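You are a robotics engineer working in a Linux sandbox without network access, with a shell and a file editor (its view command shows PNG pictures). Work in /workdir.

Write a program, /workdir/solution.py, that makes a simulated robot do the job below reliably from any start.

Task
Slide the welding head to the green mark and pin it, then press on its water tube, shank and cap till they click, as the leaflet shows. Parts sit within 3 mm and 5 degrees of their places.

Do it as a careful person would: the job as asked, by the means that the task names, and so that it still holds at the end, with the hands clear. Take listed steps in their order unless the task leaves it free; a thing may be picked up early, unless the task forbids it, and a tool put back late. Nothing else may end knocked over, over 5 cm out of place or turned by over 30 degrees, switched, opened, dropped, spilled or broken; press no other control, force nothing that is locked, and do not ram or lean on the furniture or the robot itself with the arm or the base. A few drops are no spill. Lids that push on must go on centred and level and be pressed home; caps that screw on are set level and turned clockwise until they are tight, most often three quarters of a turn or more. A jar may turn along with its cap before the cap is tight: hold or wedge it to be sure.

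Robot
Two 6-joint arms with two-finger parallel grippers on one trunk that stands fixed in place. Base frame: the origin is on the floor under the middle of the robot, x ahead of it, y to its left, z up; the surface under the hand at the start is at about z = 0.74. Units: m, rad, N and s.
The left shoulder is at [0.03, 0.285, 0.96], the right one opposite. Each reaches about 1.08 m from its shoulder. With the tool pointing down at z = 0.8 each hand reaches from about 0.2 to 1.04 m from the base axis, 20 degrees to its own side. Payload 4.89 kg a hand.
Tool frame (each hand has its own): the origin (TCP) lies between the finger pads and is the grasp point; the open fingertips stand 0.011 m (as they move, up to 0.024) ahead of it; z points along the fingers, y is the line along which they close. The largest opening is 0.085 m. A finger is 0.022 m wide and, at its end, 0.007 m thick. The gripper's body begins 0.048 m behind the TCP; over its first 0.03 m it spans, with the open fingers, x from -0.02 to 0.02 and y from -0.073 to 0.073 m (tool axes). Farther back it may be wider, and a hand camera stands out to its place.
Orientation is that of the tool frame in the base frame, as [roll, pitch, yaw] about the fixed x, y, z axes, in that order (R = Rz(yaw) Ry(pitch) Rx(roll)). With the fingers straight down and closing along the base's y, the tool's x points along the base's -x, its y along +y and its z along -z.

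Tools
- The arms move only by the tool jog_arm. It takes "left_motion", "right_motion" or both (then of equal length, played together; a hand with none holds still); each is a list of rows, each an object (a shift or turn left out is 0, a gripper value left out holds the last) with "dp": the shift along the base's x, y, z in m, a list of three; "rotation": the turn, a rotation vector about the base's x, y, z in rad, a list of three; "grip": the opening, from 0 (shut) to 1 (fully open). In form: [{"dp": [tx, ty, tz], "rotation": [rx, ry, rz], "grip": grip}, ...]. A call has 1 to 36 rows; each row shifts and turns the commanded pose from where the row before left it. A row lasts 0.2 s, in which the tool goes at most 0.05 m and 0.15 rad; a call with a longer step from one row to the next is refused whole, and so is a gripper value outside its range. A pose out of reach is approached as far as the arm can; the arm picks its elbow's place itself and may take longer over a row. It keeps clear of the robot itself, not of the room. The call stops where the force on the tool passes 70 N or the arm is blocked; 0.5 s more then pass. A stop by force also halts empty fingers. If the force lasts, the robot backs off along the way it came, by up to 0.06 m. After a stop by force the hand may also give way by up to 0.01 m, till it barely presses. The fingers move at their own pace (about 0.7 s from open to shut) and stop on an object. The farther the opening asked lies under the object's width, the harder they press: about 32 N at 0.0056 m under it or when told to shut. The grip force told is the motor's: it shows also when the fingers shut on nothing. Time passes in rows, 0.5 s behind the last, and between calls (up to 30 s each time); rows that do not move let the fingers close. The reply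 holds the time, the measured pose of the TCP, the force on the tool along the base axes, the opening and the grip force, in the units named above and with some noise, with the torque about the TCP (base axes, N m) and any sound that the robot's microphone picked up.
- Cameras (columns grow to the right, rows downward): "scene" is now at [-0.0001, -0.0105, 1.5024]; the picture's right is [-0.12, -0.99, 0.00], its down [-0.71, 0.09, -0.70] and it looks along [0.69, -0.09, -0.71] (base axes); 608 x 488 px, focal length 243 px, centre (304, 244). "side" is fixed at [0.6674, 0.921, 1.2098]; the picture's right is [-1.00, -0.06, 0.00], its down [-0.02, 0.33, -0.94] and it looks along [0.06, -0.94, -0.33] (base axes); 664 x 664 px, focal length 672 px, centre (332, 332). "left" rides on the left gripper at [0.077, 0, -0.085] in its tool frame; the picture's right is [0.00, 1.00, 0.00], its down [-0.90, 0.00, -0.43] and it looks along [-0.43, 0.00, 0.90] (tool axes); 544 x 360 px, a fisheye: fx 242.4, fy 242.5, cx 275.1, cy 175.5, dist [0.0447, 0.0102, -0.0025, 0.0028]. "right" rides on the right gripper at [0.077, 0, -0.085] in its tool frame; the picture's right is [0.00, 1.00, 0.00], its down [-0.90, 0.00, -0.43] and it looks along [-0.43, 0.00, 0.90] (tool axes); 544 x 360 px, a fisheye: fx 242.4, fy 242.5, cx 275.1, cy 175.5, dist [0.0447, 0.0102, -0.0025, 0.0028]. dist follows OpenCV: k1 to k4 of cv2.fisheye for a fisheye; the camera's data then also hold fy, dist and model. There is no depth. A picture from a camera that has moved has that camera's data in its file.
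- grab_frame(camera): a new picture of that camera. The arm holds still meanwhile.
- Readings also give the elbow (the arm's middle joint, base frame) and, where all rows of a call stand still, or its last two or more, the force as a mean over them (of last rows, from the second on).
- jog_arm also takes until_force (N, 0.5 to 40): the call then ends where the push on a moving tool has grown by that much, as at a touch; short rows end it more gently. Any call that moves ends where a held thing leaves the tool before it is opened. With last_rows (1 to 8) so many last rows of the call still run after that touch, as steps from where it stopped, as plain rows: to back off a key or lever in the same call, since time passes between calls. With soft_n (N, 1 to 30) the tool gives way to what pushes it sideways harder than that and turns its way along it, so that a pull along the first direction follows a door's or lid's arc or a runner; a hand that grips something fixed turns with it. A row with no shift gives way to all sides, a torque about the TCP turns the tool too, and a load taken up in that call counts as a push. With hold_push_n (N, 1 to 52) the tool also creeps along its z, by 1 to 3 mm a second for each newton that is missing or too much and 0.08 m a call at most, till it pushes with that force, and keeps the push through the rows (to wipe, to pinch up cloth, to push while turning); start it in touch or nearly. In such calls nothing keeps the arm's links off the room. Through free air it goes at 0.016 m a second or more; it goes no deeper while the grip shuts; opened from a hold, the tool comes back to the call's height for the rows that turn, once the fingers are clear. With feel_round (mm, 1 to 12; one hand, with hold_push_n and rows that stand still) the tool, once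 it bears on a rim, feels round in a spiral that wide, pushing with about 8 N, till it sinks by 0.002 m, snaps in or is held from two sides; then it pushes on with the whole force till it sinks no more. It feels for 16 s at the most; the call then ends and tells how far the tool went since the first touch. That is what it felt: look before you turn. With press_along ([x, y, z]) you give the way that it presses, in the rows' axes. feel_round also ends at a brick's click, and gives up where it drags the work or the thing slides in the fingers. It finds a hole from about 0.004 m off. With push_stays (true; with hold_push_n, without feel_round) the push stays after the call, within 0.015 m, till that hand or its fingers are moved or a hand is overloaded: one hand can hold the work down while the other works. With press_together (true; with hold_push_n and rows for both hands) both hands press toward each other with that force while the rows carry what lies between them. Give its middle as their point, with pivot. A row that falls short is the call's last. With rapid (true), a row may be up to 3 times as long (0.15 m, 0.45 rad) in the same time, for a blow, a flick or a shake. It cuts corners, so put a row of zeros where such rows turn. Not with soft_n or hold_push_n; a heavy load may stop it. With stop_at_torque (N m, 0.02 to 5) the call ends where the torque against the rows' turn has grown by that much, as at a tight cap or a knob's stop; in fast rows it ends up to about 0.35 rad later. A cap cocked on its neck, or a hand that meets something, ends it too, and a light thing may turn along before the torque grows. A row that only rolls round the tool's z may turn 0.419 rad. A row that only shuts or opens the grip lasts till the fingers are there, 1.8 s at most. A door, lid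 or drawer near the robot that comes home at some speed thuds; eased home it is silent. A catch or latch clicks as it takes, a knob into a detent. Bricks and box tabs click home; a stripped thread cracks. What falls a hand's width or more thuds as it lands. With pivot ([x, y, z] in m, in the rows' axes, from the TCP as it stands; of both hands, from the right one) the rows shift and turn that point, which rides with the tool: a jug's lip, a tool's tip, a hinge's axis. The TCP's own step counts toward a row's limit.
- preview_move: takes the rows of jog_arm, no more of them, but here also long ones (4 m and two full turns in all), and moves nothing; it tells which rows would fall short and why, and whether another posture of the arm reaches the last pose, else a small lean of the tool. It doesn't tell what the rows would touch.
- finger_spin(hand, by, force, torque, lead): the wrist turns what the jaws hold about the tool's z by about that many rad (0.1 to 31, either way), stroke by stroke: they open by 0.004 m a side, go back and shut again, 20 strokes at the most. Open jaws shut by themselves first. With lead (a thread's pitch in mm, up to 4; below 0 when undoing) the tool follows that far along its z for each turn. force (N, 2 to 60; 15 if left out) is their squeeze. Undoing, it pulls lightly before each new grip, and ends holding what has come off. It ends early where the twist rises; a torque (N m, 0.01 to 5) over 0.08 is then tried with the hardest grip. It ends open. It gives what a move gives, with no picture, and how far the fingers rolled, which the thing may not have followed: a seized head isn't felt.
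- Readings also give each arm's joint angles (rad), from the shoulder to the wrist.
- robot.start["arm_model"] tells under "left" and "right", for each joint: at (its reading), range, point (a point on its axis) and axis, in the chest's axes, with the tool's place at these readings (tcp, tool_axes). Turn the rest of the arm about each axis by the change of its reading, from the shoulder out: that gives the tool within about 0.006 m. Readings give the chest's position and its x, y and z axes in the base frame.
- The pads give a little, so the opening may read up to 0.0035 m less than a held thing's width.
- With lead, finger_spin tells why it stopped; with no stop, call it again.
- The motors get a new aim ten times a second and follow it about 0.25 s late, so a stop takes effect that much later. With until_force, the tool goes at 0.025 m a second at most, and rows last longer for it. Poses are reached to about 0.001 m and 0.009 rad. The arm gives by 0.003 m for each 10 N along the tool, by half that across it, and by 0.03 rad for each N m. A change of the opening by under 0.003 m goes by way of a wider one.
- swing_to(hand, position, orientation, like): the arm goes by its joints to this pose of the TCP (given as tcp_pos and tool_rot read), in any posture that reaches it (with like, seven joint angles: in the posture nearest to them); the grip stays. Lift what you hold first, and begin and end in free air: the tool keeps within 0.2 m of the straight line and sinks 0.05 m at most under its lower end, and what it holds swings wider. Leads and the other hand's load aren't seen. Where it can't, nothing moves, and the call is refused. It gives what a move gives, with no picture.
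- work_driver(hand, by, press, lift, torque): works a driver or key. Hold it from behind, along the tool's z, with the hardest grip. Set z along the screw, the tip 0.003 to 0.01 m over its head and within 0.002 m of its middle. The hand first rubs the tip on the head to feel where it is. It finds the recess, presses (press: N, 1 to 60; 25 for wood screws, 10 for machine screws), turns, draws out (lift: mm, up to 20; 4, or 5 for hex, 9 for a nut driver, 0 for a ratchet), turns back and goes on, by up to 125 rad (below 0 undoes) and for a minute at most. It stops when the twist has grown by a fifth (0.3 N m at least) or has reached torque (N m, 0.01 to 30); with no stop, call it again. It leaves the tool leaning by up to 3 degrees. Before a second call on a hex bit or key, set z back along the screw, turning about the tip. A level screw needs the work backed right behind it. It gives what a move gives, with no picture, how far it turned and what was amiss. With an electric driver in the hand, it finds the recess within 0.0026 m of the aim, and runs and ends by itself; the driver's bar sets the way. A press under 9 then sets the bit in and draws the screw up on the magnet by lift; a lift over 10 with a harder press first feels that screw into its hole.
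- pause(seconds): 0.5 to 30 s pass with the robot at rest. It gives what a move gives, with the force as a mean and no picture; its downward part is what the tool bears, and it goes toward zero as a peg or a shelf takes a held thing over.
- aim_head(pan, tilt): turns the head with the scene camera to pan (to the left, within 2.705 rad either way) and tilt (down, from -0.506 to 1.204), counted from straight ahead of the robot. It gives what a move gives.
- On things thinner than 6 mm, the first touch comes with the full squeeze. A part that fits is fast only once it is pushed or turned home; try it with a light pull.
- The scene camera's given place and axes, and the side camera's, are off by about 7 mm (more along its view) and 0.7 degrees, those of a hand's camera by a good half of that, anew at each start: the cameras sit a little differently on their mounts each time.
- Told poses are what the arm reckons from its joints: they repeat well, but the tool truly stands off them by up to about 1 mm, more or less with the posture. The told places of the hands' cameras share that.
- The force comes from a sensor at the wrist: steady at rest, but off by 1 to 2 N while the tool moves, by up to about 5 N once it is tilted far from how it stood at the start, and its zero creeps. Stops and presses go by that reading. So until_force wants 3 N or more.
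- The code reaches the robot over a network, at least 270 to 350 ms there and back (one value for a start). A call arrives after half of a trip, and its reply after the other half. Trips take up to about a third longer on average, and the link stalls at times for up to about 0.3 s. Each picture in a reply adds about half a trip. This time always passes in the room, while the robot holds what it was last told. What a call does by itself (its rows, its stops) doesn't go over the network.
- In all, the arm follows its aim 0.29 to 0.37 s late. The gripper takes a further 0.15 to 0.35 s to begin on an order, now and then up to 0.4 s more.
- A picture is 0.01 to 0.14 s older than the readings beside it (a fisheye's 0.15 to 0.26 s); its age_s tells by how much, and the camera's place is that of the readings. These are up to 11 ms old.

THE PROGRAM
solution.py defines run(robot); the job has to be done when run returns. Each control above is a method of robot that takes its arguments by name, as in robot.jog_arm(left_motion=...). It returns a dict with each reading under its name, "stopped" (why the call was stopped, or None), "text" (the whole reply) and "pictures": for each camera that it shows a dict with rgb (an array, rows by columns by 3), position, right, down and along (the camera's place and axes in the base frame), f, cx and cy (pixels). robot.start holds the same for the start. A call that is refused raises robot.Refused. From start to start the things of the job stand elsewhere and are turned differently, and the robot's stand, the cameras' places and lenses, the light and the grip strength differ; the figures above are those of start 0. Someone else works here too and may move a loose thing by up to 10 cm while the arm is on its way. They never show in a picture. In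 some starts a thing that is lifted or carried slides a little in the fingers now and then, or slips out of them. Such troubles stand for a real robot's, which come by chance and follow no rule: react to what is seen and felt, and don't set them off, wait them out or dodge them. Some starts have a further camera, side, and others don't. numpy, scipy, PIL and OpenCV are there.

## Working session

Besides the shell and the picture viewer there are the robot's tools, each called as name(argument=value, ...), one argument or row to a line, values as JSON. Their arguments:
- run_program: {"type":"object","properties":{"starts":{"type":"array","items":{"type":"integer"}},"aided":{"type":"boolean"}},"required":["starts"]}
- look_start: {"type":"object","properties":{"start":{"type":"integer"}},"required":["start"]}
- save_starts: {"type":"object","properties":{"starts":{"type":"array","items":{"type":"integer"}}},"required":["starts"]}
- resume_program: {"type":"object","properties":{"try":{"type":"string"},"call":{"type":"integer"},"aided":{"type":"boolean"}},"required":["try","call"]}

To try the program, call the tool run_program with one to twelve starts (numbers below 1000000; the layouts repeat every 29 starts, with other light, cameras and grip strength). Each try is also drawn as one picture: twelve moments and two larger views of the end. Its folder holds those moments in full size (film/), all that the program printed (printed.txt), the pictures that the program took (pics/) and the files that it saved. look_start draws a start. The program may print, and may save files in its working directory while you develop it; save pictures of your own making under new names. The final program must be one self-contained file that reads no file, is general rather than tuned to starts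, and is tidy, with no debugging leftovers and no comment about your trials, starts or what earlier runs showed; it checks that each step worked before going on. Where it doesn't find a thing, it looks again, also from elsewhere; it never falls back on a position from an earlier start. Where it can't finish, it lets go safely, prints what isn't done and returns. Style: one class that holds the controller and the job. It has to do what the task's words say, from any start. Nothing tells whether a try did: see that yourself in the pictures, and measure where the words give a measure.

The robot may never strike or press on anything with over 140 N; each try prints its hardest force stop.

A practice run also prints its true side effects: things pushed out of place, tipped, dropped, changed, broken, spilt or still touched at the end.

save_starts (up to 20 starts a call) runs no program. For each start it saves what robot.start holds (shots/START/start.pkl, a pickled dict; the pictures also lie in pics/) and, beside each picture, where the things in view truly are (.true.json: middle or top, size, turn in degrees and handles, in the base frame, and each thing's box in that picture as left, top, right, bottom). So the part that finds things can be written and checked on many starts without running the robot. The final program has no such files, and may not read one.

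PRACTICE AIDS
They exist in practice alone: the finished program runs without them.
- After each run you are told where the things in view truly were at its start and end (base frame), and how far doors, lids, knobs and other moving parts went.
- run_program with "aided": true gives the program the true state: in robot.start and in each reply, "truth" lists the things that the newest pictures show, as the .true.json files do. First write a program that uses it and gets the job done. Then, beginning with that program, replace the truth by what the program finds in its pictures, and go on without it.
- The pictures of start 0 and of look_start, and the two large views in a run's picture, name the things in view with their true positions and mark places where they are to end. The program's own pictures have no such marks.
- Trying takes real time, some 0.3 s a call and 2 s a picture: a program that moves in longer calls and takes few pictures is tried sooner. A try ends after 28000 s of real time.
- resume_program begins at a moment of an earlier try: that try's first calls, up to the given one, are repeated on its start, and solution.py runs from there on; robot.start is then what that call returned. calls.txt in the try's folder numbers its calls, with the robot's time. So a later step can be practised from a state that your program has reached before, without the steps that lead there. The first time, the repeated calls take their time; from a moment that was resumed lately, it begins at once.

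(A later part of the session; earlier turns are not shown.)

```bash
cd /workdir; ls; ls dev; wc -l dev/job.py; sed -n 1,420p dev/job.py
```

```text
__pycache__
dev
pics
runs
shots
solution.py
start0
v
__pycache__
base.py
brief.sh
cal005.npy
cam.py
e1.py
e2.py
e3.py
e4.py
e5.py
e6.py
e7.py
e8.py
ed.py
g1.py
g2.py
g3.py
g4.py
g5.py
g6.py
hook.py
job.py
job_v0.py
job_v1.py
job_v2.py
mk.sh
mont.py
off.py
p1.py
p2.py
p3.py
p4.py
sab.py
seg.sh
t1.py
t10.py
t11.py
t2.py
t3.py
t4.py
t5.py
t6.py
t7.py
t8.py
t9.py
x1.py
x2.py
1608 dev/job.py
"""Lines up the welding head, pins it, and fits its water tube, shank and cap.

The right hand looks and fits the parts; the left hand slides the head. Tables of sizes are in mm, all else is in m.
The slide's frame has its origin on the bench under the tip line, x toward the post and y toward the knob.
A pose of a hand is (x, y, z, heading, lean): the fingers close level and lean forward along the heading.
A pose of a part is (foot, axis): the middle of its lower end and the direction to its upper end.
"""
from itertools import product
from types import SimpleNamespace

import cv2
import numpy as np
from scipy.optimize import least_squares
from scipy.spatial.transform import Rotation

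MM = 0.001
DEG = np.pi / 180
UP = np.array([0.0, 0.0, 1.0])


class WeldingHeadJob:
    BENCH_Z = 0.74
    BENCH_COLOUR = np.array([124.0, 150.0, 128.0])
    CLUTTER = 0.108
    FULL_OPENING = 0.085

    # outline: (height, radius, colour from there up); grips: heights at which the fingertips cross it for fitting;
    # lifts: heights at which it may be taken only to be laid down elsewhere;
    # seat: where the foot ends, from the socket's axis; entry: height of the foot where it first meets its mate;
    # sunk: how much of it does not show once it is there; press: the push that takes it home, in N;
    # rests: the tilts, in degrees, at which it can come to rest on a level surface.
    PARTS = {
        "pin": SimpleNamespace(
            outline=[(0, 0, "steel"), (0, 3, "steel"), (2, 5, "steel"), (29, 5, "red"), (29, 11.5, "red"),
                     (48, 11.5, "red"), (51, 8.5, "red"), (51, 0, None)],
            colour="red", width=23, middle=39, grips=(34, 39), lifts=(39,), rests=(0, 90, 180),
            seat=(-22, -45, 10.5), entry=39.5, sunk=28.8, press=6, clicks=False),
        "tube": SimpleNamespace(
            outline=[(0, 0, "brass"), (0, 2, "brass"), (1, 3, "brass"), (67, 3, "brass"), (68, 2, "brass"),
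                     (68, 0, None)],
            colour="brass", width=6, middle=34, grips=(38, 46, 54), lifts=(34, 20, 48, 6, 62), rests=(0, 90),
            seat=(0, 0, 60), entry=81, sunk=27, press=7, clicks=True),
        "shank": SimpleNamespace(
            outline=[(0, 0, "copper"), (0, 8.3, "copper"), (1, 9.3, "copper"), (19, 9.3, "hex"), (19, 14.8, "hex"),
                     (29, 14.8, "hex"), (29, 12.2, "copper"), (64, 12.2, "copper"), (87, 7.8, "copper"),
                     (87, 5.8, "copper"), (96, 5.5, "copper"), (97, 4.5, "copper"), (97, 0, None)],
            colour="copper", width=24.5, middle=45, grips=(38, 46, 54), lifts=(45, 60), rests=(0, 93),
            seat=(0, 0, 62), entry=128, sunk=31, press=12, clicks=True),
        "cap": SimpleNamespace(
            outline=[(0, 0, "copper"), (0, 7.8, "copper"), (12, 7.9, "copper"), (15, 7.3, "copper"),
                     (17.5, 5.8, "copper"), (19.2, 3.9, "copper"), (20, 2.2, "copper"), (20, 0, None)],
            colour="copper", width=16, middle=9, grips=(4.5, 7), lifts=(7,), rests=(0, 90, 117),
            seat=(0, 0, 149), entry=159, sunk=3, press=12, clicks=True),
    }

    # name: (x range, y range, z range, round, rides on the carriage)
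    SOLIDS = {
        "plate": ((-67, 67), (-128, 267), (0, 8), False, False),
        "rail": ((-38, 38), (-108, 248), (0, 22), False, False),
        "right stop": ((-38, 38), (-109, -99), (0, 35), False, False),
        "left stop": ((-38, 38), (238, 248), (0, 35), False, False),
        "post": ((48, 66), (-15, 15), (0, 178), False, False),
        "pointer": ((18, 48), (-5, 5), (155, 165), False, False),
        "carriage": ((-46, 46), (-60, 160), (0, 39.5), False, True),
        "socket": ((-22, 22), (-22, 22), (39, 81), True, True),
        "arm": ((-13, 13), (15, 62), (50, 76), False, True),
        "hoses": ((-36, 36), (32, 95), (39, 68), False, True),
        "clamp": ((-26, 26), (61, 92), (39, 85), False, True),
        "housing": ((-38, 38), (92, 160), (39, 108), False, True),
        "knob": ((-13, 13), (112, 138), (108, 142), True, True),
    }
    # (x, y, z, radius, rides on the carriage)
    SCREWS = np.array([(-58, 257.5, 8.5, 4.7, 0), (-58, -118, 8.5, 4.7, 0), (58, 257.5, 8.5, 4.7, 0),
                       (58, -118, 8.5, 4.7, 0), (16, 76.5, 84.7, 4.8, 1), (-16, 76.5, 84.7, 4.8, 1)])
    WALLS = [(1560, 0, 0), (0, -1630, 0)]
    MARK = np.array([-58.0, -0.4, 8.5])
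    HOLDER = np.array([70.0, 28.0, 25.0])
    HOLDER_FLOOR = 6
    LEAFLET_WIDTH, LEAFLET_LENGTH, LEAFLET_LEAN = 420, 302, 28 * DEG

    def __init__(self, robot):
        self.robot = robot
        self.state = robot.start
        self.clicks = 0
        self.mount = np.zeros(6)
        self.slide = None
        self.offset = 0.05
        self.holder = None
        self.leaflet = None
        self.keep_off = []
        self.loose = {}
        self.fitted = []
        self.held = None
        self.tube_points = UP
        self.failed_grips = []
        self.at_mark = False
        picture = robot.start["pictures"]["right"]
        tcp, axes = self.tool("right")
        self.camera_place = (np.array(picture["position"]) - tcp) @ axes
        self.camera_along = np.array(picture["along"]) @ axes
        self.arm = self.measure_arm(robot.start)

    # ---------------------------------------------------------------- geometry

    @staticmethod
    def unit(vector):
        return vector / np.maximum(np.linalg.norm(vector, axis=-1, keepdims=True), 1e-12)

    @staticmethod
    def wrap(angle):
        return (angle + np.pi) % (2 * np.pi) - np.pi

    @staticmethod
    def grid(*axes):
        return np.array(list(product(*axes)), float)

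    @staticmethod
    def turn(heading):
        c, s = np.cos(heading), np.sin(heading)
        return np.array([[c, -s, 0], [s, c, 0], [0, 0, 1]])

    @classmethod
    def attitude(cls, heading, lean):
        c, s = np.cos(lean), np.sin(lean)
        return cls.turn(heading) @ np.array([[-c, 0, s], [0, 1, 0], [-s, 0, -c]])

    @classmethod
    def direction(cls, heading, tilt):
        return np.array([np.sin(tilt) * np.cos(heading), np.sin(tilt) * np.sin(heading), np.cos(tilt)])

    @classmethod
    def frame_along(cls, axis):
        side = cls.unit(np.cross(axis, [1.0, 0, 0] if abs(axis[2]) > 0.7 else UP))
        return np.column_stack([side, np.cross(axis, side), axis])

    def place(self, frame, points_mm):
        """Points given in mm in a frame (x, y, z, heading), in the base frame."""
        return frame[:3] + np.asarray(points_mm, float) * MM @ self.turn(frame[3]).T

    def on_head(self, point_mm):
        return self.place(self.slide, np.add(point_mm, [0, self.offset / MM, 0]))

    @property
    def bench(self):
        return self.BENCH_Z if self.slide is None else self.slide[2]

    # ---------------------------------------------------------------- robot

    def call(self, control, **arguments):
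        reply = getattr(self.robot, control)(**arguments)
        self.state = {**self.state, **reply}
        for line in reply["text"].splitlines():
            if line.startswith("heard:"):
                self.clicks += line.count("snap") - line.count("pop")
        return reply

    def jog(self, hand, rows, **options):
        return self.call("jog_arm", **{hand + "_motion": rows}, **options)["stopped"]

    def tool(self, hand):
        return (np.array(self.state[hand + "_tcp_pos"], float),
                Rotation.from_euler("xyz", self.state[hand + "_tool_rot"]).as_matrix())

    def pose(self, hand="right"):
        tcp, axes = self.tool(hand)
        ahead = self.bearing(tcp) if hand == "right" else 0.0
        heading = ahead + self.wrap(np.arctan2(-axes[0, 1], axes[1, 1]) - ahead)
        return np.array([*tcp, heading, np.arctan2(axes[:, 2] @ self.turn(heading)[:, 0], -axes[2, 2])])

    def opening(self, hand="right"):
        return self.state[hand + "_grip_width"]

    def set_opening(self, opening, hand="right"):
        self.jog(hand, [{"grip": float(np.clip(opening / self.FULL_OPENING, 0, 1))}])

    def rows(self, hand, waypoints, step, eased=True):
        """Rows that lead from the hand's measured pose through the waypoints."""
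        tcp, axes = self.tool(hand)
        start, rows = self.pose(hand), []
        for goal in waypoints:
            change = goal - start
            count = max(np.linalg.norm(change[:3]) / step, np.hypot(*change[3:]) / 0.14, 1e-3)
            weights = np.ones(int(np.ceil(count)))
            if eased and count > 1.5:
                weights = np.r_[0.5, weights[1:], 0.5]
            for share in np.cumsum(weights) / weights.sum():
                pose = start + share * change
                new_axes = self.attitude(*pose[3:])
                rows.append({"dp": (pose[:3] - tcp).tolist(),
                             "rotation": Rotation.from_matrix(new_axes @ axes.T).as_rotvec().tolist()})
                tcp, axes = pose[:3], new_axes
            rows.append({})
            start = goal
        return rows[:-1]

    def move(self, *waypoints, hand="right", step=0.04, opening=None, **options):
        """Moves in straight lines; returns why it was stopped, or None."""
        rows = self.rows(hand, waypoints, step, eased="until_force" not in options)
        if opening is not None:
            rows[0]["grip"] = float(np.clip(opening / self.FULL_OPENING, 0, 1))
        for first in range(0, len(rows), 36):
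            stopped = self.jog(hand, rows[first:first + 36], **options)
            if stopped:
                return stopped
        return None

    @staticmethod
    def raised(pose, height):
        return pose + [0, 0, height, 0, 0]

    # ---------------------------------------------------------------- reach and clearance

    def measure_arm(self, start):
        model = start["arm_model"]["right"]
        point, axis = np.array(model["point"]), np.array(model["axis"])
        side = axis[1]
        flat = point - np.outer(point @ side, side)
        along = np.array(model["tool_axes"])[2]
        return SimpleNamespace(
            base=point[0] + start["chest position"], upper=np.linalg.norm(flat[3] - flat[1]),
            fore=np.linalg.norm(flat[4] - flat[3]), sideways=(point[5] - point[0]) @ side,
            wrist=abs((point[6] - point[5]) @ axis[5]), hand=(model["tcp"] - point[5]) @ along)

    def bearing(self, point):
        return np.arctan2(point[1] - self.arm.base[1], point[0] - self.arm.base[0])

    def arm_spheres(self, pose):
        """Spheres (x, y, z, radius) round the right wrist and forearm, or None where the pose is out of reach."""
        arm = self.arm
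        along = self.attitude(*pose[3:])[:, 2]
        wrist = pose[:3] - arm.hand * along
        radius = np.linalg.norm((wrist - arm.base)[:2])
        if radius < 0.3:
            return None
        swing = self.bearing(wrist) - np.arcsin(arm.sideways / radius)
        ahead, side = self.turn(swing).T[:2]
        knuckle = wrist - arm.wrist * self.unit(np.cross(along, side))
        end = knuckle - arm.sideways * side
        span = np.linalg.norm(end - arm.base)
        if not 0.25 < span < arm.upper + arm.fore - 0.008 or abs(pose[3] - swing) > 152 * DEG:
            return None
        line = (end - arm.base) / span
        foot = (arm.upper ** 2 - arm.fore ** 2 + span ** 2) / (2 * span)
        elbow = arm.base + foot * line + np.sqrt(arm.upper ** 2 - foot ** 2) * np.cross(line, side)
        centres = [wrist, wrist + 0.05 * along, knuckle, (wrist + knuckle) / 2, (knuckle + end) / 2]
        centres += list(np.linspace(end, elbow, 6))
        return np.column_stack([centres, np.full(len(centres), 0.055)])

    @staticmethod
    def tip_reach(opening):
        """How far the fingertips stand ahead of the TCP."""
        return (np.sqrt(57.15 ** 2 - (opening / MM / 2 - 6.2) ** 2) - 33.1) * MM

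    def hand_spheres(self, opening):
        """Spheres (x, y, z, radius) that fill the gripper, in the tool frame."""
        gap, tip = opening / MM / 2, self.tip_reach(opening) / MM
        spheres = []
        for side in (-1, 1):
            spheres += [(x, side * (gap + 3.5), tip - back, 3.5)
                        for x in (-8, -2.7, 2.7, 8) for back in np.linspace(3, 35, 7)]
            spheres += [(x, side * (gap + 9), tip - back, 4.5) for x in (-4, 4) for back in np.linspace(11, 35, 5)]
            for share in np.linspace(0, 1, 6):
                inner = (1 - share) * np.array([gap + 7, tip - 44]) + share * np.array([13, -85])
                outer = (1 - share) * np.array([gap + 27, tip - 50]) + share * np.array([62, tip - 99])
                spheres += [(x, side * inner[0], inner[1], 7.5) for x in (-12, 0, 12)]
                spheres += [(x, side * outer[0], outer[1], 8) for x in (-7, 7)]
            spheres += [(0, side * (gap + 17), tip - 47, 9), (0, side * 10, -61, 13), (0, side * 26, -82, 16)]
        spheres += [(0, 0, z, 39) for z in (-125, -150, -175)] + [(x, 0, -108, 16) for x in (-24, 24)]
        spheres += [(-43, y, z, 15) for y in (-8, 8) for z in (-92, -113)]
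        camera = self.camera_place / MM - 13 * self.camera_along
        spheres += [(*camera, 25), (*(camera + [40, 0, -125]) / 2, 10)]
        return np.array(spheres) * MM

    def part_spheres(self, name, foot, axis):
        outline = np.array([row[:2] for row in self.PARTS[name].outline], float) * MM
        heights = np.linspace(0.003, outline[-1, 0] - 0.003, 12)
        radii = np.minimum(np.interp(heights, *outline[1:-1].T), np.minimum(heights, heights[::-1]))
        return np.column_stack([foot + np.outer(heights, axis), radii])

    def slide_solids(self, names=None):
        """Solids as (centre, axes, half sizes, round)."""
        solids = []
        for name in names or self.SOLIDS:
            *ranges, is_round, rides = self.SOLIDS[name]
            centre = np.mean(ranges, axis=1) + [0, rides * self.offset / MM, 0]
            solids.append((self.place(self.slide, centre), self.turn(self.slide[3]),
                           np.ptp(ranges, axis=1) / 2 * MM, is_round))
        return solids

    def part_solids(self, name, foot, axis):
        outline = self.PARTS[name].outline
        return [(foot + axis * (low + high) / 2 * MM, self.frame_along(axis),
                 np.array([max(lower, upper)] * 2 + [(high - low) / 2]) * MM, True)
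                for (low, lower, _), (high, upper, _) in zip(outline, outline[1:]) if high > low]

    def fitted_solids(self):
        return [solid for name in self.fitted for solid in self.part_solids(name, self.seat(name), UP)]

    def fixed_solids(self):
        solids = self.slide_solids() + self.fitted_solids() + self.keep_off
        if self.holder is not None:
            half = self.HOLDER * [1, 1, 0.5]
            solids.append((self.place(self.holder, [0, 0, half[2]]), self.turn(self.holder[3]), half * MM, False))
        if self.leaflet is not None:
            axes = self.turn(self.leaflet[3]) @ Rotation.from_rotvec([0, self.LEAFLET_LEAN, 0]).as_matrix()
            half = np.array([60, self.LEAFLET_WIDTH / 2, self.LEAFLET_LENGTH / 2]) * MM
            solids.append((self.leaflet[:3] + axes @ (half * [1, 0, 1]), axes, half, False))
        return solids

    def obstacles(self, but=None):
        walls = [(self.place(self.slide, centre), self.turn(self.slide[3]), np.ones(3), False) for centre in self.WALLS]
        others = [name for name in self.loose if name != but and not (self.held and name == self.held[0])]
        return self.fixed_solids() + walls + [solid for name in others
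                                              for solid in self.part_solids(name, *self.loose[name])]

    @staticmethod
    def distances(points, solids):
        """Distance from each point to the nearest solid, below 0 inside one."""
        nearest = np.full(len(points), np.inf)
        for centre, axes, half, is_round in solids:
            local = np.abs((points - centre) @ axes)
            beyond = local - half
            if is_round:
                beyond = np.column_stack([np.hypot(local[:, 0], local[:, 1]) - half[0], beyond[:, 2]])
            distance = np.linalg.norm(np.maximum(beyond, 0), axis=1) + np.minimum(beyond.max(axis=1), 0)
            nearest = np.minimum(nearest, distance)
        return nearest

    def clearance(self, poses, hand, solids, floor=None):
        """Least gap between the right arm with these hand spheres and the solids; -inf where out of reach."""
        spheres = []
        for pose in poses:
            arm = self.arm_spheres(pose)
            if arm is None:
                return -np.inf
            spheres += [arm, np.column_stack([pose[:3] + hand[:, :3] @ self.attitude(*pose[3:]).T, hand[:, 3]])]
        spheres = np.vstack(spheres)
        gaps = self.distances(spheres[:, :3], solids)
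        heights = spheres[:, 2] - (self.bench if floor is None else floor)
        bulky = spheres[:, 3] > 0.006
        gaps = np.minimum(gaps, heights if floor is not None else np.where(bulky, heights, np.inf))
        return (gaps - spheres[:, 3]).min()

    def in_sight(self, eye, point, solids):
        line = np.linspace(point + 0.012 * self.unit(eye - point), eye, 80)
        return self.distances(line, solids).min() > -0.001

    def travel(self, goal, opening=None):
        """Takes the right hand up, across and down to the goal, clear of everything known."""
        start = self.pose()
        hand = self.hand_spheres(self.opening())
        if opening is not None:
            hand = np.vstack([hand, self.hand_spheres(opening)])
        if self.held:
            hand = np.vstack([hand, self.part_spheres(*self.held)])
        solids, best = self.obstacles(), None
        for height in max(start[2], goal[2]) + np.arange(0, 0.3, 0.015):
            ends = [self.raised(pose, height - pose[2]) for pose in (start, goal)]
            ends = [self.within_reach(pose) for pose in ends]
            count = int(np.linalg.norm(ends[1] - ends[0]) / 0.04 + np.linalg.norm((ends[1] - ends[0])[:3]) / 0.02) + 2
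            path = [self.within_reach(pose) for pose in np.linspace(*ends, min(count, 30))]
            gap = self.clearance(path, hand, solids, self.bench + self.CLUTTER - 0.012)
            if best is None or gap > best[0]:
                best = gap, ends
            if gap > 0.012:
                break
        if best[0] < 0.004:
            return False
        up, over = best[1]
        speed = 0.03 if self.held else 0.045
        if opening is not None and up[2] > start[2] + 0.002:
            self.move(up, step=speed)
        legs = [pose for pose, before in ((up, self.pose()), (over, up)) if np.abs(pose - before).max() > 0.003]
        if np.abs(goal - over).max() > 0.003 or not legs:
            legs.append(goal)
        stopped = self.move(*legs[:-1], goal, step=speed, opening=opening)
        return not stopped and np.linalg.norm(self.pose()[:3] - goal[:3]) < 0.006

    def within_reach(self, pose):
        """The pose, drawn toward the shoulder by up to 8 cm if it lies too far out."""
        inward = np.r_[self.turn(self.bearing(pose))[:, 0] * -0.01, 0, 0]
        return next((pose + n * inward for n in range(9) if self.arm_spheres(pose + n * inward) is not None), pose)

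    def look_at(self, target, heading, lean, distance):
        """A picture of the target from the free pose nearest to the one wished for, or None."""
        hand, solids = self.hand_spheres(self.FULL_OPENING), self.obstacles()
        sight = [solid for solid in self.fixed_solids() if self.distances(target[None], [solid])[0] > 0.003]
        changes = self.grid(np.arange(-90, 91, 15), np.arange(-10, 41, 10), np.arange(0, 161, 20))
        tries = 0
        for turn, tilt, back in changes[np.argsort(np.abs(changes) @ [1, 1.5, 0.5], kind="stable")]:
            angles = heading + turn * DEG, lean + tilt * DEG
            axes = self.attitude(*angles)
            eye = target - axes @ self.camera_along * (distance + back * MM)
            pose = np.r_[eye - axes @ self.camera_place, angles]
            if (self.clearance([pose], hand, solids, self.bench + self.CLUTTER - 0.015) > 0.015
                    and self.in_sight(eye, target, sight)):
                if self.travel(pose, self.FULL_OPENING):
                    return self.take()
                tries += 1
                if tries == 4:
                    break
        return None

    # ---------------------------------------------------------------- pictures

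    def take(self, camera="right"):
        return self.view(self.call("grab_frame", camera=camera)["pictures"][camera], camera)

    def view(self, picture, camera):
        """A picture with its colours evened out on the bench's green and sorted into soft maps."""
        rgb = picture["rgb"].astype(np.float32)
        soft = cv2.GaussianBlur(rgb, (0, 0), 0.7)
        green = (soft[..., 1] > 0.535 * (soft[..., 0] + soft[..., 2])) & (soft.min(axis=2) > 45) & (soft[..., 1] < 250)
        green &= soft[..., 1] > 0.99 * np.maximum(soft[..., 0], soft[..., 2])
        if green.sum() > 2000:
            gain = (self.BENCH_COLOUR / np.median(soft[green], axis=0)).astype(np.float32)
            rgb, soft = rgb * gain, soft * gain
        r, g, b = np.moveaxis(soft, 2, 0)
        total = r + g + b + 25
```

```bash
cd /workdir; sed -n 420,800p dev/job.py
```

```text
        def ramp(value, low, high):
            return np.clip((value - low) / (high - low), 0, 1)

        warm, yellow = ramp((r - b) / total, 0.05, 0.16), (g - b) / np.maximum(r - b, 1)
        blue = ramp((b - r) / total, 0.09, 0.2)
        greenness = (2 * g - r - b) / total
        bench = ramp(greenness, 0.045, 0.095) * (1 - warm) * (1 - blue)
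        plain = (1 - bench) * (1 - warm) * (1 - blue)
        maps = {"warm": warm, "blue": blue, "bench": bench, "steel": (1 - bench) * (1 - warm),
                "red": ramp((r - g) / total, 0.08, 0.24) * ramp(yellow, 0.3, 0.18),
                "copper": warm * ramp(yellow, 0.17, 0.28) * ramp(yellow, 0.8, 0.64),
                "brass": warm * ramp(yellow, 0.52, 0.66), "mark": ramp(greenness, 0.14, 0.3) * (1 - warm),
                "pale": plain * ramp(total, 380, 470), "grey": plain * ramp(total, 130, 190) * ramp(total, 620, 520),
                "dark": (1 - warm) * ramp(total, 300, 200)}
        maps["hex"] = maps["copper"]
        left, _, right = np.linalg.svd(np.array([picture[key] for key in ("right", "down", "along")], float))
        view = SimpleNamespace(
            rgb=rgb, maps=maps, told=(np.array(picture["position"], float), left @ right), camera=camera,
            focal=np.array([picture["f"], picture.get("fy", picture["f"])]), tool=self.tool("right"),
            centre=np.array([picture["cx"], picture["cy"]]), dist=picture.get("dist"), screws={},
            free=(cv2.erode(soft.max(axis=2), np.ones((3, 3))) > 6).astype(np.float32))
        self.aim(view, self.mount if camera == "right" else np.zeros(6))
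        if camera == "right":
            spheres = self.hand_spheres(self.opening())[:-2]
            centres = view.tool[0] + spheres[:, :3] @ view.tool[1].T
            radii = view.focal[0] * spheres[:, 3] / np.linalg.norm(centres - view.eye, axis=1)
            for pixel, radius in zip(self.project(view, centres), radii):
                cv2.circle(view.free, tuple(int(v) for v in pixel), int(radius + 2), 0, -1)
        return view

    @staticmethod
    def aim(view, mount):
        eye, axes = view.told
        view.eye, view.axes = eye + mount[:3] @ axes, Rotation.from_rotvec(mount[3:]).as_matrix() @ axes

    @staticmethod
    def project(view, points):
        local = (points - view.eye) @ view.axes.T
        if view.dist is None:
            scale = 1 / np.maximum(local[..., 2], 1e-3)
        else:
            radius = np.hypot(local[..., 0], local[..., 1]) + 1e-9
            angle = np.minimum(np.arctan2(radius, local[..., 2]), 1.6)
            scale = angle * np.polyval([*view.dist[::-1], 1], angle ** 2) / radius
        return local[..., :2] * scale[..., None] * view.focal + view.centre

    @staticmethod
    def on_level(view, pixel, height):
        """Where the ray through a pixel meets a level plane, or None."""
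        flat = (np.asarray(pixel, float) - view.centre) / view.focal
        if view.dist is not None:
            angle = radius = np.linalg.norm(flat) + 1e-9
            for _ in range(8):
                angle = radius / np.polyval([*view.dist[::-1], 1], angle ** 2)
            flat = flat / radius * np.tan(min(angle, 1.5))
        ray = np.r_[flat, 1] @ view.axes
        return view.eye + ray * (height - view.eye[2]) / ray[2] if ray[2] < -0.05 else None

    @staticmethod
    def sample(image, pixels):
        """Values between the pixels; 0 outside the picture."""
        flat = pixels.reshape(-1, 2).astype(np.float32)
        padded = np.vstack([flat, np.zeros((-len(flat) % 1024 or 1024, 2), np.float32)]).reshape(-1, 1024, 2)
        values = cv2.remap(image, padded, None, cv2.INTER_LINEAR, borderMode=cv2.BORDER_CONSTANT)
        return values.reshape(-1, *image.shape[2:])[:len(flat)].reshape(pixels.shape[:-1] + image.shape[2:])

    @staticmethod
    def blobs(mask, least):
        """Centres of the mask's patches, the largest first."""
        _, _, stats, centres = cv2.connectedComponentsWithStats(mask.astype(np.uint8))
        areas = stats[1:, cv2.CC_STAT_AREA]
        return [centres[1 + index] for index in np.argsort(-areas) if areas[index] >= least]

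    def edges(self, view, pixels, normals, window, inside=None):
        """The strongest edge across each pixel along its normal: (shift in pixels, strength)."""
        steps = np.arange(-window - 0.5, window + 0.51, 0.5)
        line = pixels[:, None] + normals[:, None] * steps[:, None]
        across = normals[:, None]
        change = self.sample(view.rgb, line + 0.75 * across) - self.sample(view.rgb, line - 0.75 * across)
        if inside is None:
            slope = vote = np.maximum(change.sum(axis=2), 0) / np.sqrt(3)
        else:
            slope = np.linalg.norm(change, axis=2)
            vote = slope * (0.2 + inside(line - 1.5 * across)) * (1.2 - inside(line + 1.5 * across))
        vote = vote * np.exp(-0.5 * (steps / (window + 1)) ** 2)
        rows = np.arange(len(pixels))
        best = vote[:, 1:-1].argmax(axis=1) + 1
        for _ in range(2):
            best = np.clip(best + np.argmax([slope[rows, best + k] for k in (-1, 0, 1)], axis=0) - 1, 1, len(steps) - 2)
        before, peak, after = (slope[rows, best + k] for k in (-1, 0, 1))
        shift = steps[best] + 0.25 * (after - before) / np.maximum(2 * peak - before - after, 1e-3)
        return shift, np.where(peak >= np.maximum(before, after), peak, 0)

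    # ---------------------------------------------------------------- slide, holder and leaflet

    def match(self, views, groups, frames):
        """How well coloured points (points in mm, colour) fit the views when set at each frame."""
        cos, sin = np.cos(frames[:, 3:]), np.sin(frames[:, 3:])
        scores = []
        for points, colour in groups:
            x, y, z = points.T * MM
            world = frames[:, None, :3] + np.stack([cos * x - sin * y, sin * x + cos * y, 0 * cos + z], axis=2)
            hits = seen = 0
            for view in views:
                pixels = self.project(view, world)
                hits = hits + self.sample(view.maps[colour] * view.free, pixels).sum(axis=1)
                seen = seen + self.sample(view.free, pixels).sum(axis=1)
            scores.append(hits / np.maximum(seen, 0.7 * len(points)))
        return np.mean(scores, axis=0)

    def best_frame(self, views, groups, guess, shift, turn, steps):
        """Searches on ever finer grids round a guess; returns (score, frame)."""
        shift_steps, turn_steps = steps
        for _ in range(5):
            along = np.linspace(-shift, shift, 2 * shift_steps + 1)
            frames = guess + self.grid(along, along, [0], np.linspace(-turn, turn, 2 * turn_steps + 1))
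            scores = np.concatenate([self.match(views, groups, frames[first:first + 3000])
                                     for first in range(0, len(frames), 3000)])
            guess = frames[scores > scores.max() - 1e-4].mean(axis=0) if shift < 0.02 else frames[scores.argmax()]
            shift, turn, shift_steps, turn_steps = 1.2 * shift / shift_steps, 1.2 * turn / turn_steps, 3, 3
        return scores.max(), guess

    def slide_groups(self, offset):
        ride = np.array([0, offset / MM, 0])
        ring = np.array([(16 * np.cos(a), 16 * np.sin(a), 81) for a in np.arange(8) * np.pi / 4])
        return [(np.vstack([self.grid([-33], range(-30, 31, 15), [39]), self.grid(range(-5, 36, 10), [-53, -40], [39])])
                 + ride, "blue"),
                (np.vstack([ring, self.grid([-6, 6], [30, 42, 54], [76])]) + ride, "warm"),
                (self.grid([48], [-9, 9], range(90, 150, 14)), "warm"),
                (np.vstack([self.grid([-62], range(-100, 250, 30), [8]), self.grid(range(-45, 46, 15), [-123], [8])]),
                 "pale"),
                (np.vstack([self.grid([-76], range(-120, 261, 38), [0]), self.grid(range(-60, 61, 20), [-141], [0])]),
                 "bench"),
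                (np.vstack([self.grid([-6, 6], [119, 131], [142]), self.grid([-28, 28], [102, 150], [108])]) + ride,
                 "dark")]

    def spot_slide(self, view):
        """Finds the slide by its colours in one view; returns (score, frame, carriage offset)."""
        best = (0, None, None)
        for pixel in self.blobs(view.maps["blue"] * view.free > 0.6, 25)[:8]:
            point = self.on_level(view, pixel, self.BENCH_Z + 0.04)
            if point is not None and 0.25 < point[0] < 1.25 and abs(point[1]) < 0.65:
                guess = np.array([point[0], point[1] - 0.04, self.BENCH_Z, 0])
                score, frame = self.best_frame([view], self.slide_groups(self.offset), guess, 0.09, 40 * DEG, (9, 5))
                best = max(best, (score, frame, self.offset), key=lambda found: found[0])
        if best[1] is not None:
            for offset in np.arange(-0.03, 0.081, 0.01):
                score, frame = self.best_frame([view], self.slide_groups(offset), best[1], 0.03, 4 * DEG, (5, 2))
                best = max(best, (score - 0.01, frame, offset), key=lambda found: found[0])
        return best

    def screw_points(self, slide, offset):
        return self.place(slide, self.SCREWS[:, :3] + np.outer(self.SCREWS[:, 4], [0, offset / MM, 0]))

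    def spot_screws(self, view, window):
        """Notes in the view the pixel of each dark screw head that shows within the window of its expected place."""
        circle = np.array([(np.cos(a), np.sin(a), 0) for a in np.arange(20) * np.pi / 10])
        shifts = self.grid(*[np.arange(-window, window + 0.1, 0.5)] * 2)
        grey, solids = view.rgb.mean(axis=2), self.obstacles()
        view.screws = {}
        for index, (centre, radius) in enumerate(zip(self.screw_points(self.slide, self.offset), self.SCREWS[:, 3])):
            pixel = self.project(view, centre)
            rim = self.project(view, centre + circle * radius * MM) - pixel
            if np.linalg.norm(rim, axis=1).min() < 1.6 or not self.in_sight(view.eye, centre, solids):
                continue
            inner, outer = (self.sample(grey, pixel + shifts[:, None] + rim * size) for size in (0.65, 1.45))
            scores = outer.mean(axis=1) - inner.mean(axis=1) - outer.std(axis=1) - inner.std(axis=1)
            found = pixel + shifts[scores.argmax()]
            if scores.max() < 20 or self.sample(view.free, found + 1.5 * rim).min() < 0.9:
                continue
            tangent = np.roll(rim, -1, axis=0) - np.roll(rim, 1, axis=0)
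            normals = self.unit(tangent[:, ::-1] * [1, -1])
            normals *= np.sign((normals * rim).sum())
            shift, strength = self.edges(view, found + rim, normals, 1.5)
            good = strength > 15
            if good.sum() >= 16:
                system = np.column_stack([normals, np.ones(len(rim))])[good]
                change = np.linalg.lstsq(system, shift[good], rcond=None)[0]
                if np.std(system @ change - shift[good]) < 0.35 and abs(change[2]) < 0.9:
                    view.screws[index] = found + change[:2]

    def fit_slide(self, views, calibrate):
        """Fits the slide and its carriage to the noted screws, and with calibrate the camera's seat on the hand too."""
        start = np.r_[np.zeros(6) if calibrate else self.mount, self.slide, self.offset]
        if calibrate:
            start[8] = self.BENCH_Z
            spread = np.r_[[4 * MM] * 3, [0.4 * DEG] * 3, 0.05, 0.05, 0.6 * MM, 5 * DEG, 0.02]
        else:
            spread = np.r_[[1e-6] * 6, 1.5 * MM, 1.5 * MM, 0.4 * MM, 0.05 * DEG, 0.02]

        def misses(change):
            values = start + change * spread
            points, errors = self.screw_points(values[6:10], values[10]), []
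            for view in views:
                self.aim(view, values[:6])
                errors += [self.project(view, points[index]) - pixel for index, pixel in view.screws.items()]
            return np.ravel(errors)

        def cost(change):
            errors = misses(change) / 0.3
            return np.r_[errors / (1 + (errors / 2) ** 2) ** 0.25, change]

        change = least_squares(cost, np.zeros(len(start)), x_scale="jac").x
        values, errors = start + change * spread, misses(change)
        self.mount, self.slide, self.offset = values[:6], values[6:10], values[10]
        return np.median(np.abs(errors)) if len(errors) else np.inf

    def spot_mark(self, views):
        """Where the green mark lies along the slide, or None."""
        patch = self.grid(np.arange(-8, 8.1, 0.5), np.arange(-40, 40.1, 0.5), [0])
        found = []
        for view in views:
            pixels = self.project(view, self.place(self.slide, patch + self.MARK))
            weights = self.sample(view.maps["mark"] * view.free, pixels)
            if weights.sum() > 120:
                found.append(weights @ patch[:, 1] / weights.sum() * MM)
        return np.median(found) if found else None

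    def spot_holder(self, views, guess, shift):
        length, width, height = self.HOLDER
        top = np.vstack([self.grid(np.linspace(4 - length, length - 4, 9), [4 - width, width - 4], [height]),
                         self.grid([4 - length, length - 4], [-10, 10], [height])])
        around = np.vstack([self.grid(np.linspace(-length, length, 7), [-width - 6, width + 6], [height]),
                            self.grid([-length - 6, length + 6], [-20, 0, 20], [height])])
        beyond = around * [1.12, 1.35, 0.4]
        groups = [(top, "grey"), (top, "grey"), (around, "bench"), (beyond, "bench")]
        return self.best_frame(views, groups, np.r_[guess[:2], self.bench, 0], shift, 80 * DEG, (int(shift / 0.012), 4))

    def spot_leaflet(self, views):
        half = self.LEAFLET_WIDTH / 2
        rise = np.array([np.sin(self.LEAFLET_LEAN), 0, np.cos(self.LEAFLET_LEAN)])

        def face(across, up):
            return np.array([rise * h + [0, y, 0] for y in across for h in up])

        across = np.linspace(10 - half, half - 10, 12)
        groups = [(face(across, [7]), "pale"), (face([7 - half, half - 7], range(10, 130, 20)), "pale"),
                  (face(across[1:-1], [50, 110]), "pale"), (face(across, [-12]), "bench"),
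                  (face([-half - 14, half + 14], range(0, 100, 20)), "bench")]
        guess = np.r_[self.place(self.slide, [220, 200, 0]), self.slide[3]]
        return self.best_frame(views, groups, guess, 0.18, 30 * DEG, (12, 6))

    # ---------------------------------------------------------------- parts in pictures

    def limb(self, name, foot, axis, eye, spacing=2.0):
        """The part's outline as seen from the eye: points, outward normals and their colours."""
        outline = self.PARTS[name].outline
        height, radius = np.array([row[:2] for row in outline], float).T * MM
        level = (eye - foot) @ axis
        toward = eye - foot - level * axis
        distance = np.linalg.norm(toward) + 1e-9
        basis = np.array([toward / distance, np.cross(axis, toward / distance), axis])
        local_eye = np.array([distance, 0, level])
        outward, upward = self.unit(np.column_stack([np.diff(height), -np.diff(radius)])).T
        points, normals, colours = [], [], []
        for k in range(len(outline) - 1):
            cos = (outward[k] * radius[k] - upward[k] * (level - height[k])) / (outward[k] * distance + 1e-12)
            if abs(cos) < 1:
                count = max(1, int((height[k + 1] - height[k]) / (spacing * MM)))
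                for share, sin in product((np.arange(count) + 0.5) / count, np.sqrt(1 - cos ** 2) * np.array([-1, 1])):
                    r, h = (values[k] + share * (values[k + 1] - values[k]) for values in (radius, height))
                    points.append((r * cos, r * sin, h))
                    normals.append((outward[k] * cos, outward[k] * sin, upward[k]))
                    colours.append(outline[k][2])
            if k > 0 and outward[k - 1] * upward[k] > upward[k - 1] * outward[k]:
                count = max(8, int(2 * np.pi * radius[k] / (spacing * MM)))
                angles = (np.arange(count) + 0.5) * 2 * np.pi / count
                radial = np.column_stack([np.cos(angles), np.sin(angles), 0 * angles])
                ring = radial * radius[k] + UP * height[k]
                faces = [radial * outward[j] + UP * upward[j] for j in (k - 1, k)]
                lower, upper = ((face * (local_eye - ring)).sum(axis=1) for face in faces)
                rim = lower * upper < 0
                points += list(ring[rim])
                normals += list(self.unit(faces[0] * np.abs(upper)[:, None] + faces[1] * np.abs(lower)[:, None])[rim])
                colours += [outline[k][2]] * rim.sum()
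        points, normals = np.array(points), np.array(normals)
        beside = points + 0.8 * MM * normals
        ray = beside[:, None] + self.unit(local_eye - beside)[:, None] * np.arange(-0.08, 0.08, 0.002)[:, None]
        solid = np.interp(ray[..., 2], height[1:-1], radius[1:-1], left=-1, right=-1)
        bare = ~(np.hypot(ray[..., 0], ray[..., 1]) < solid).any(axis=1)
        return foot + points[bare] @ basis, normals[bare] @ basis, np.array(colours)[bare]

    def colour_at(self, view, colours, pixels):
        values = np.zeros(pixels.shape[:-1], np.float32)
        for colour in set(colours):
            values[colours == colour] = self.sample(view.maps[colour], pixels[colours == colour])
        return values

    def open_to_view(self, view):
        """Where a loose part can be told apart: off the gripper and off the slide's own warm colours."""
        mask = view.free.copy()
        corners = self.grid([-1, 0, 1], [-1, 0, 1], np.linspace(-1, 1, 5))
        for centre, axes, half, is_round in self.slide_solids(["post", "socket", "arm", "hoses", "housing"]) \
                + self.fitted_solids():
            local = corners.copy()
            if is_round:
                local[:, :2] = 1.08 * self.unit(local[:, :2])
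            pixels = self.project(view, centre + (local * (half + 1.5 * MM)) @ axes.T)
            cv2.fillConvexPoly(mask, cv2.convexHull(np.round(pixels).astype(np.int32)), 0)
        return mask

    def likeness(self, name, foot, axis, views, masks, shifts=np.zeros((1, 3))):
        """For each shift of the pose, how well the part's outline parts its colour from the rest, from 0 to 1."""
        hits, seen, most = 0, 0, 0
        for view, mask in zip(views, masks):
            if np.abs(self.project(view, foot) - view.centre).max() > 330:
                continue
            points, normals, colours = self.limb(name, foot, axis, view.eye, 3.0)
            shown = points[:, 2] > self.hidden_up_to(name, foot, axis)
            points, normals, colours = points[shown, None] + shifts, normals[shown, None], colours[shown]
            gap = min(1.8 * np.linalg.norm(foot - view.eye) / view.focal[0], 2.5 * MM)
            inner, outer = (self.project(view, points + side * gap * normals) for side in (-1, 1.3))
            weight = self.sample(mask, inner) * self.sample(mask, outer) * np.where(colours == "steel", 0.4, 1)[:, None]
            contrast = self.colour_at(view, colours, inner) - self.colour_at(view, colours, outer)
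            whole = np.where(colours == "steel", 0.4, 1).sum() + 1e-6
            hits, seen = hits + (weight * contrast).sum(axis=0) / whole, seen + weight.sum(axis=0) / whole
            most = np.maximum(most, weight.sum(axis=0) / whole)
        return np.zeros(len(shifts)) + hits / np.maximum(seen, 1e-6) * np.minimum(most / 0.75, 1)

    def in_holder(self, foot, axis):
        if self.holder is None or abs(axis[2]) < 0.6:
            return False
        local = (foot - self.holder[:3]) @ self.turn(self.holder[3]) / MM
        return abs(local[0]) < self.HOLDER[0] and abs(local[1]) < 16 and local[2] < self.HOLDER[2] - 5

    def on_seat(self, name, foot, axis):
        shift = foot - self.seat(name)
        return axis[2] > 0.7 and np.linalg.norm(shift[:2]) < 0.012 and abs(shift[2]) < 0.02

    def hidden_up_to(self, name, foot, axis):
        """The height up to which a part is sunk in its seat or in the holder."""
        if self.on_seat(name, foot, axis):
            return self.seat(name)[2] + self.PARTS[name].sunk * MM
        return self.bench + (self.HOLDER[2] + 4) * MM if self.in_holder(foot, axis) else -np.inf

    def support(self, point):
        """The height of whatever a part would rest on at this point."""
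        tops = [centre[2] + half[2] for centre, axes, half, is_round in self.fixed_solids() if axes[2, 2] > 0.99
                and self.distances(np.r_[point[:2], centre[2]][None], [(centre, axes, half, is_round)])[0] < 0]
        return max([self.bench] + tops)

    def rest_height(self, name, tilt):
        """How high the part's middle is over the surface that it rests on."""
        part = self.PARTS[name]
        return max(radius * (0.9 if colour == "hex" else 1) * np.sin(tilt) - (height - part.middle) * np.cos(tilt)
                   for height, radius, colour in part.outline) * MM

    def resting_poses(self, name, view, pixel):
        """Ways the part could stand or lie with its coloured middle on the ray through the pixel."""
        part = self.PARTS[name]
        length, middle = part.outline[-1][0] * MM, part.middle * MM
        stances = [(self.direction(heading * DEG, tilt * DEG), self.rest_height(name, tilt * DEG))
                   for tilt in part.rests for heading in range(0, 360, 15 if 0 < tilt < 180 else 360)]
        poses, supports = [], {}
        for level in self.bench + np.array([0, 8, 22, 25, 39.5]) * MM:
            for axis, height in stances:
                point = self.on_level(view, pixel, level + height)
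                if point is not None:
                    if (level, height) not in supports:
                        supports[level, height] = [self.support(point + shift) for shift in
                                                   self.grid([-0.006, 0.006], [-0.006, 0.006], [0])]
                    if np.abs(np.array(supports[level, height]) - level).min() < 0.002:
                        poses.append((point - middle * axis, axis))
        floor = self.bench + self.HOLDER_FLOOR * MM
        point = self.on_level(view, pixel, floor + max(middle, (length + 0.019) / 2))
        if point is not None and self.in_holder(np.r_[point[:2], floor], UP):
            poses.append((np.r_[point[:2], floor], UP))
        return poses

    def masks_for(self, name, views):
        """Where in each view a loose part is to be looked for."""
        masks = [self.open_to_view(view) for view in views]
        if name == "cap" and "shank" in self.loose:
            for view, mask in zip(views, masks):
                points, normals, _ = self.limb("shank", *self.loose["shank"], view.eye)
                hull = cv2.convexHull(np.round(self.project(view, points + 1.5 * MM * normals)).astype(np.int32))
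                cv2.fillConvexPoly(mask, hull, 0)
        return masks

    def patches(self, name, view, mask, near):
```

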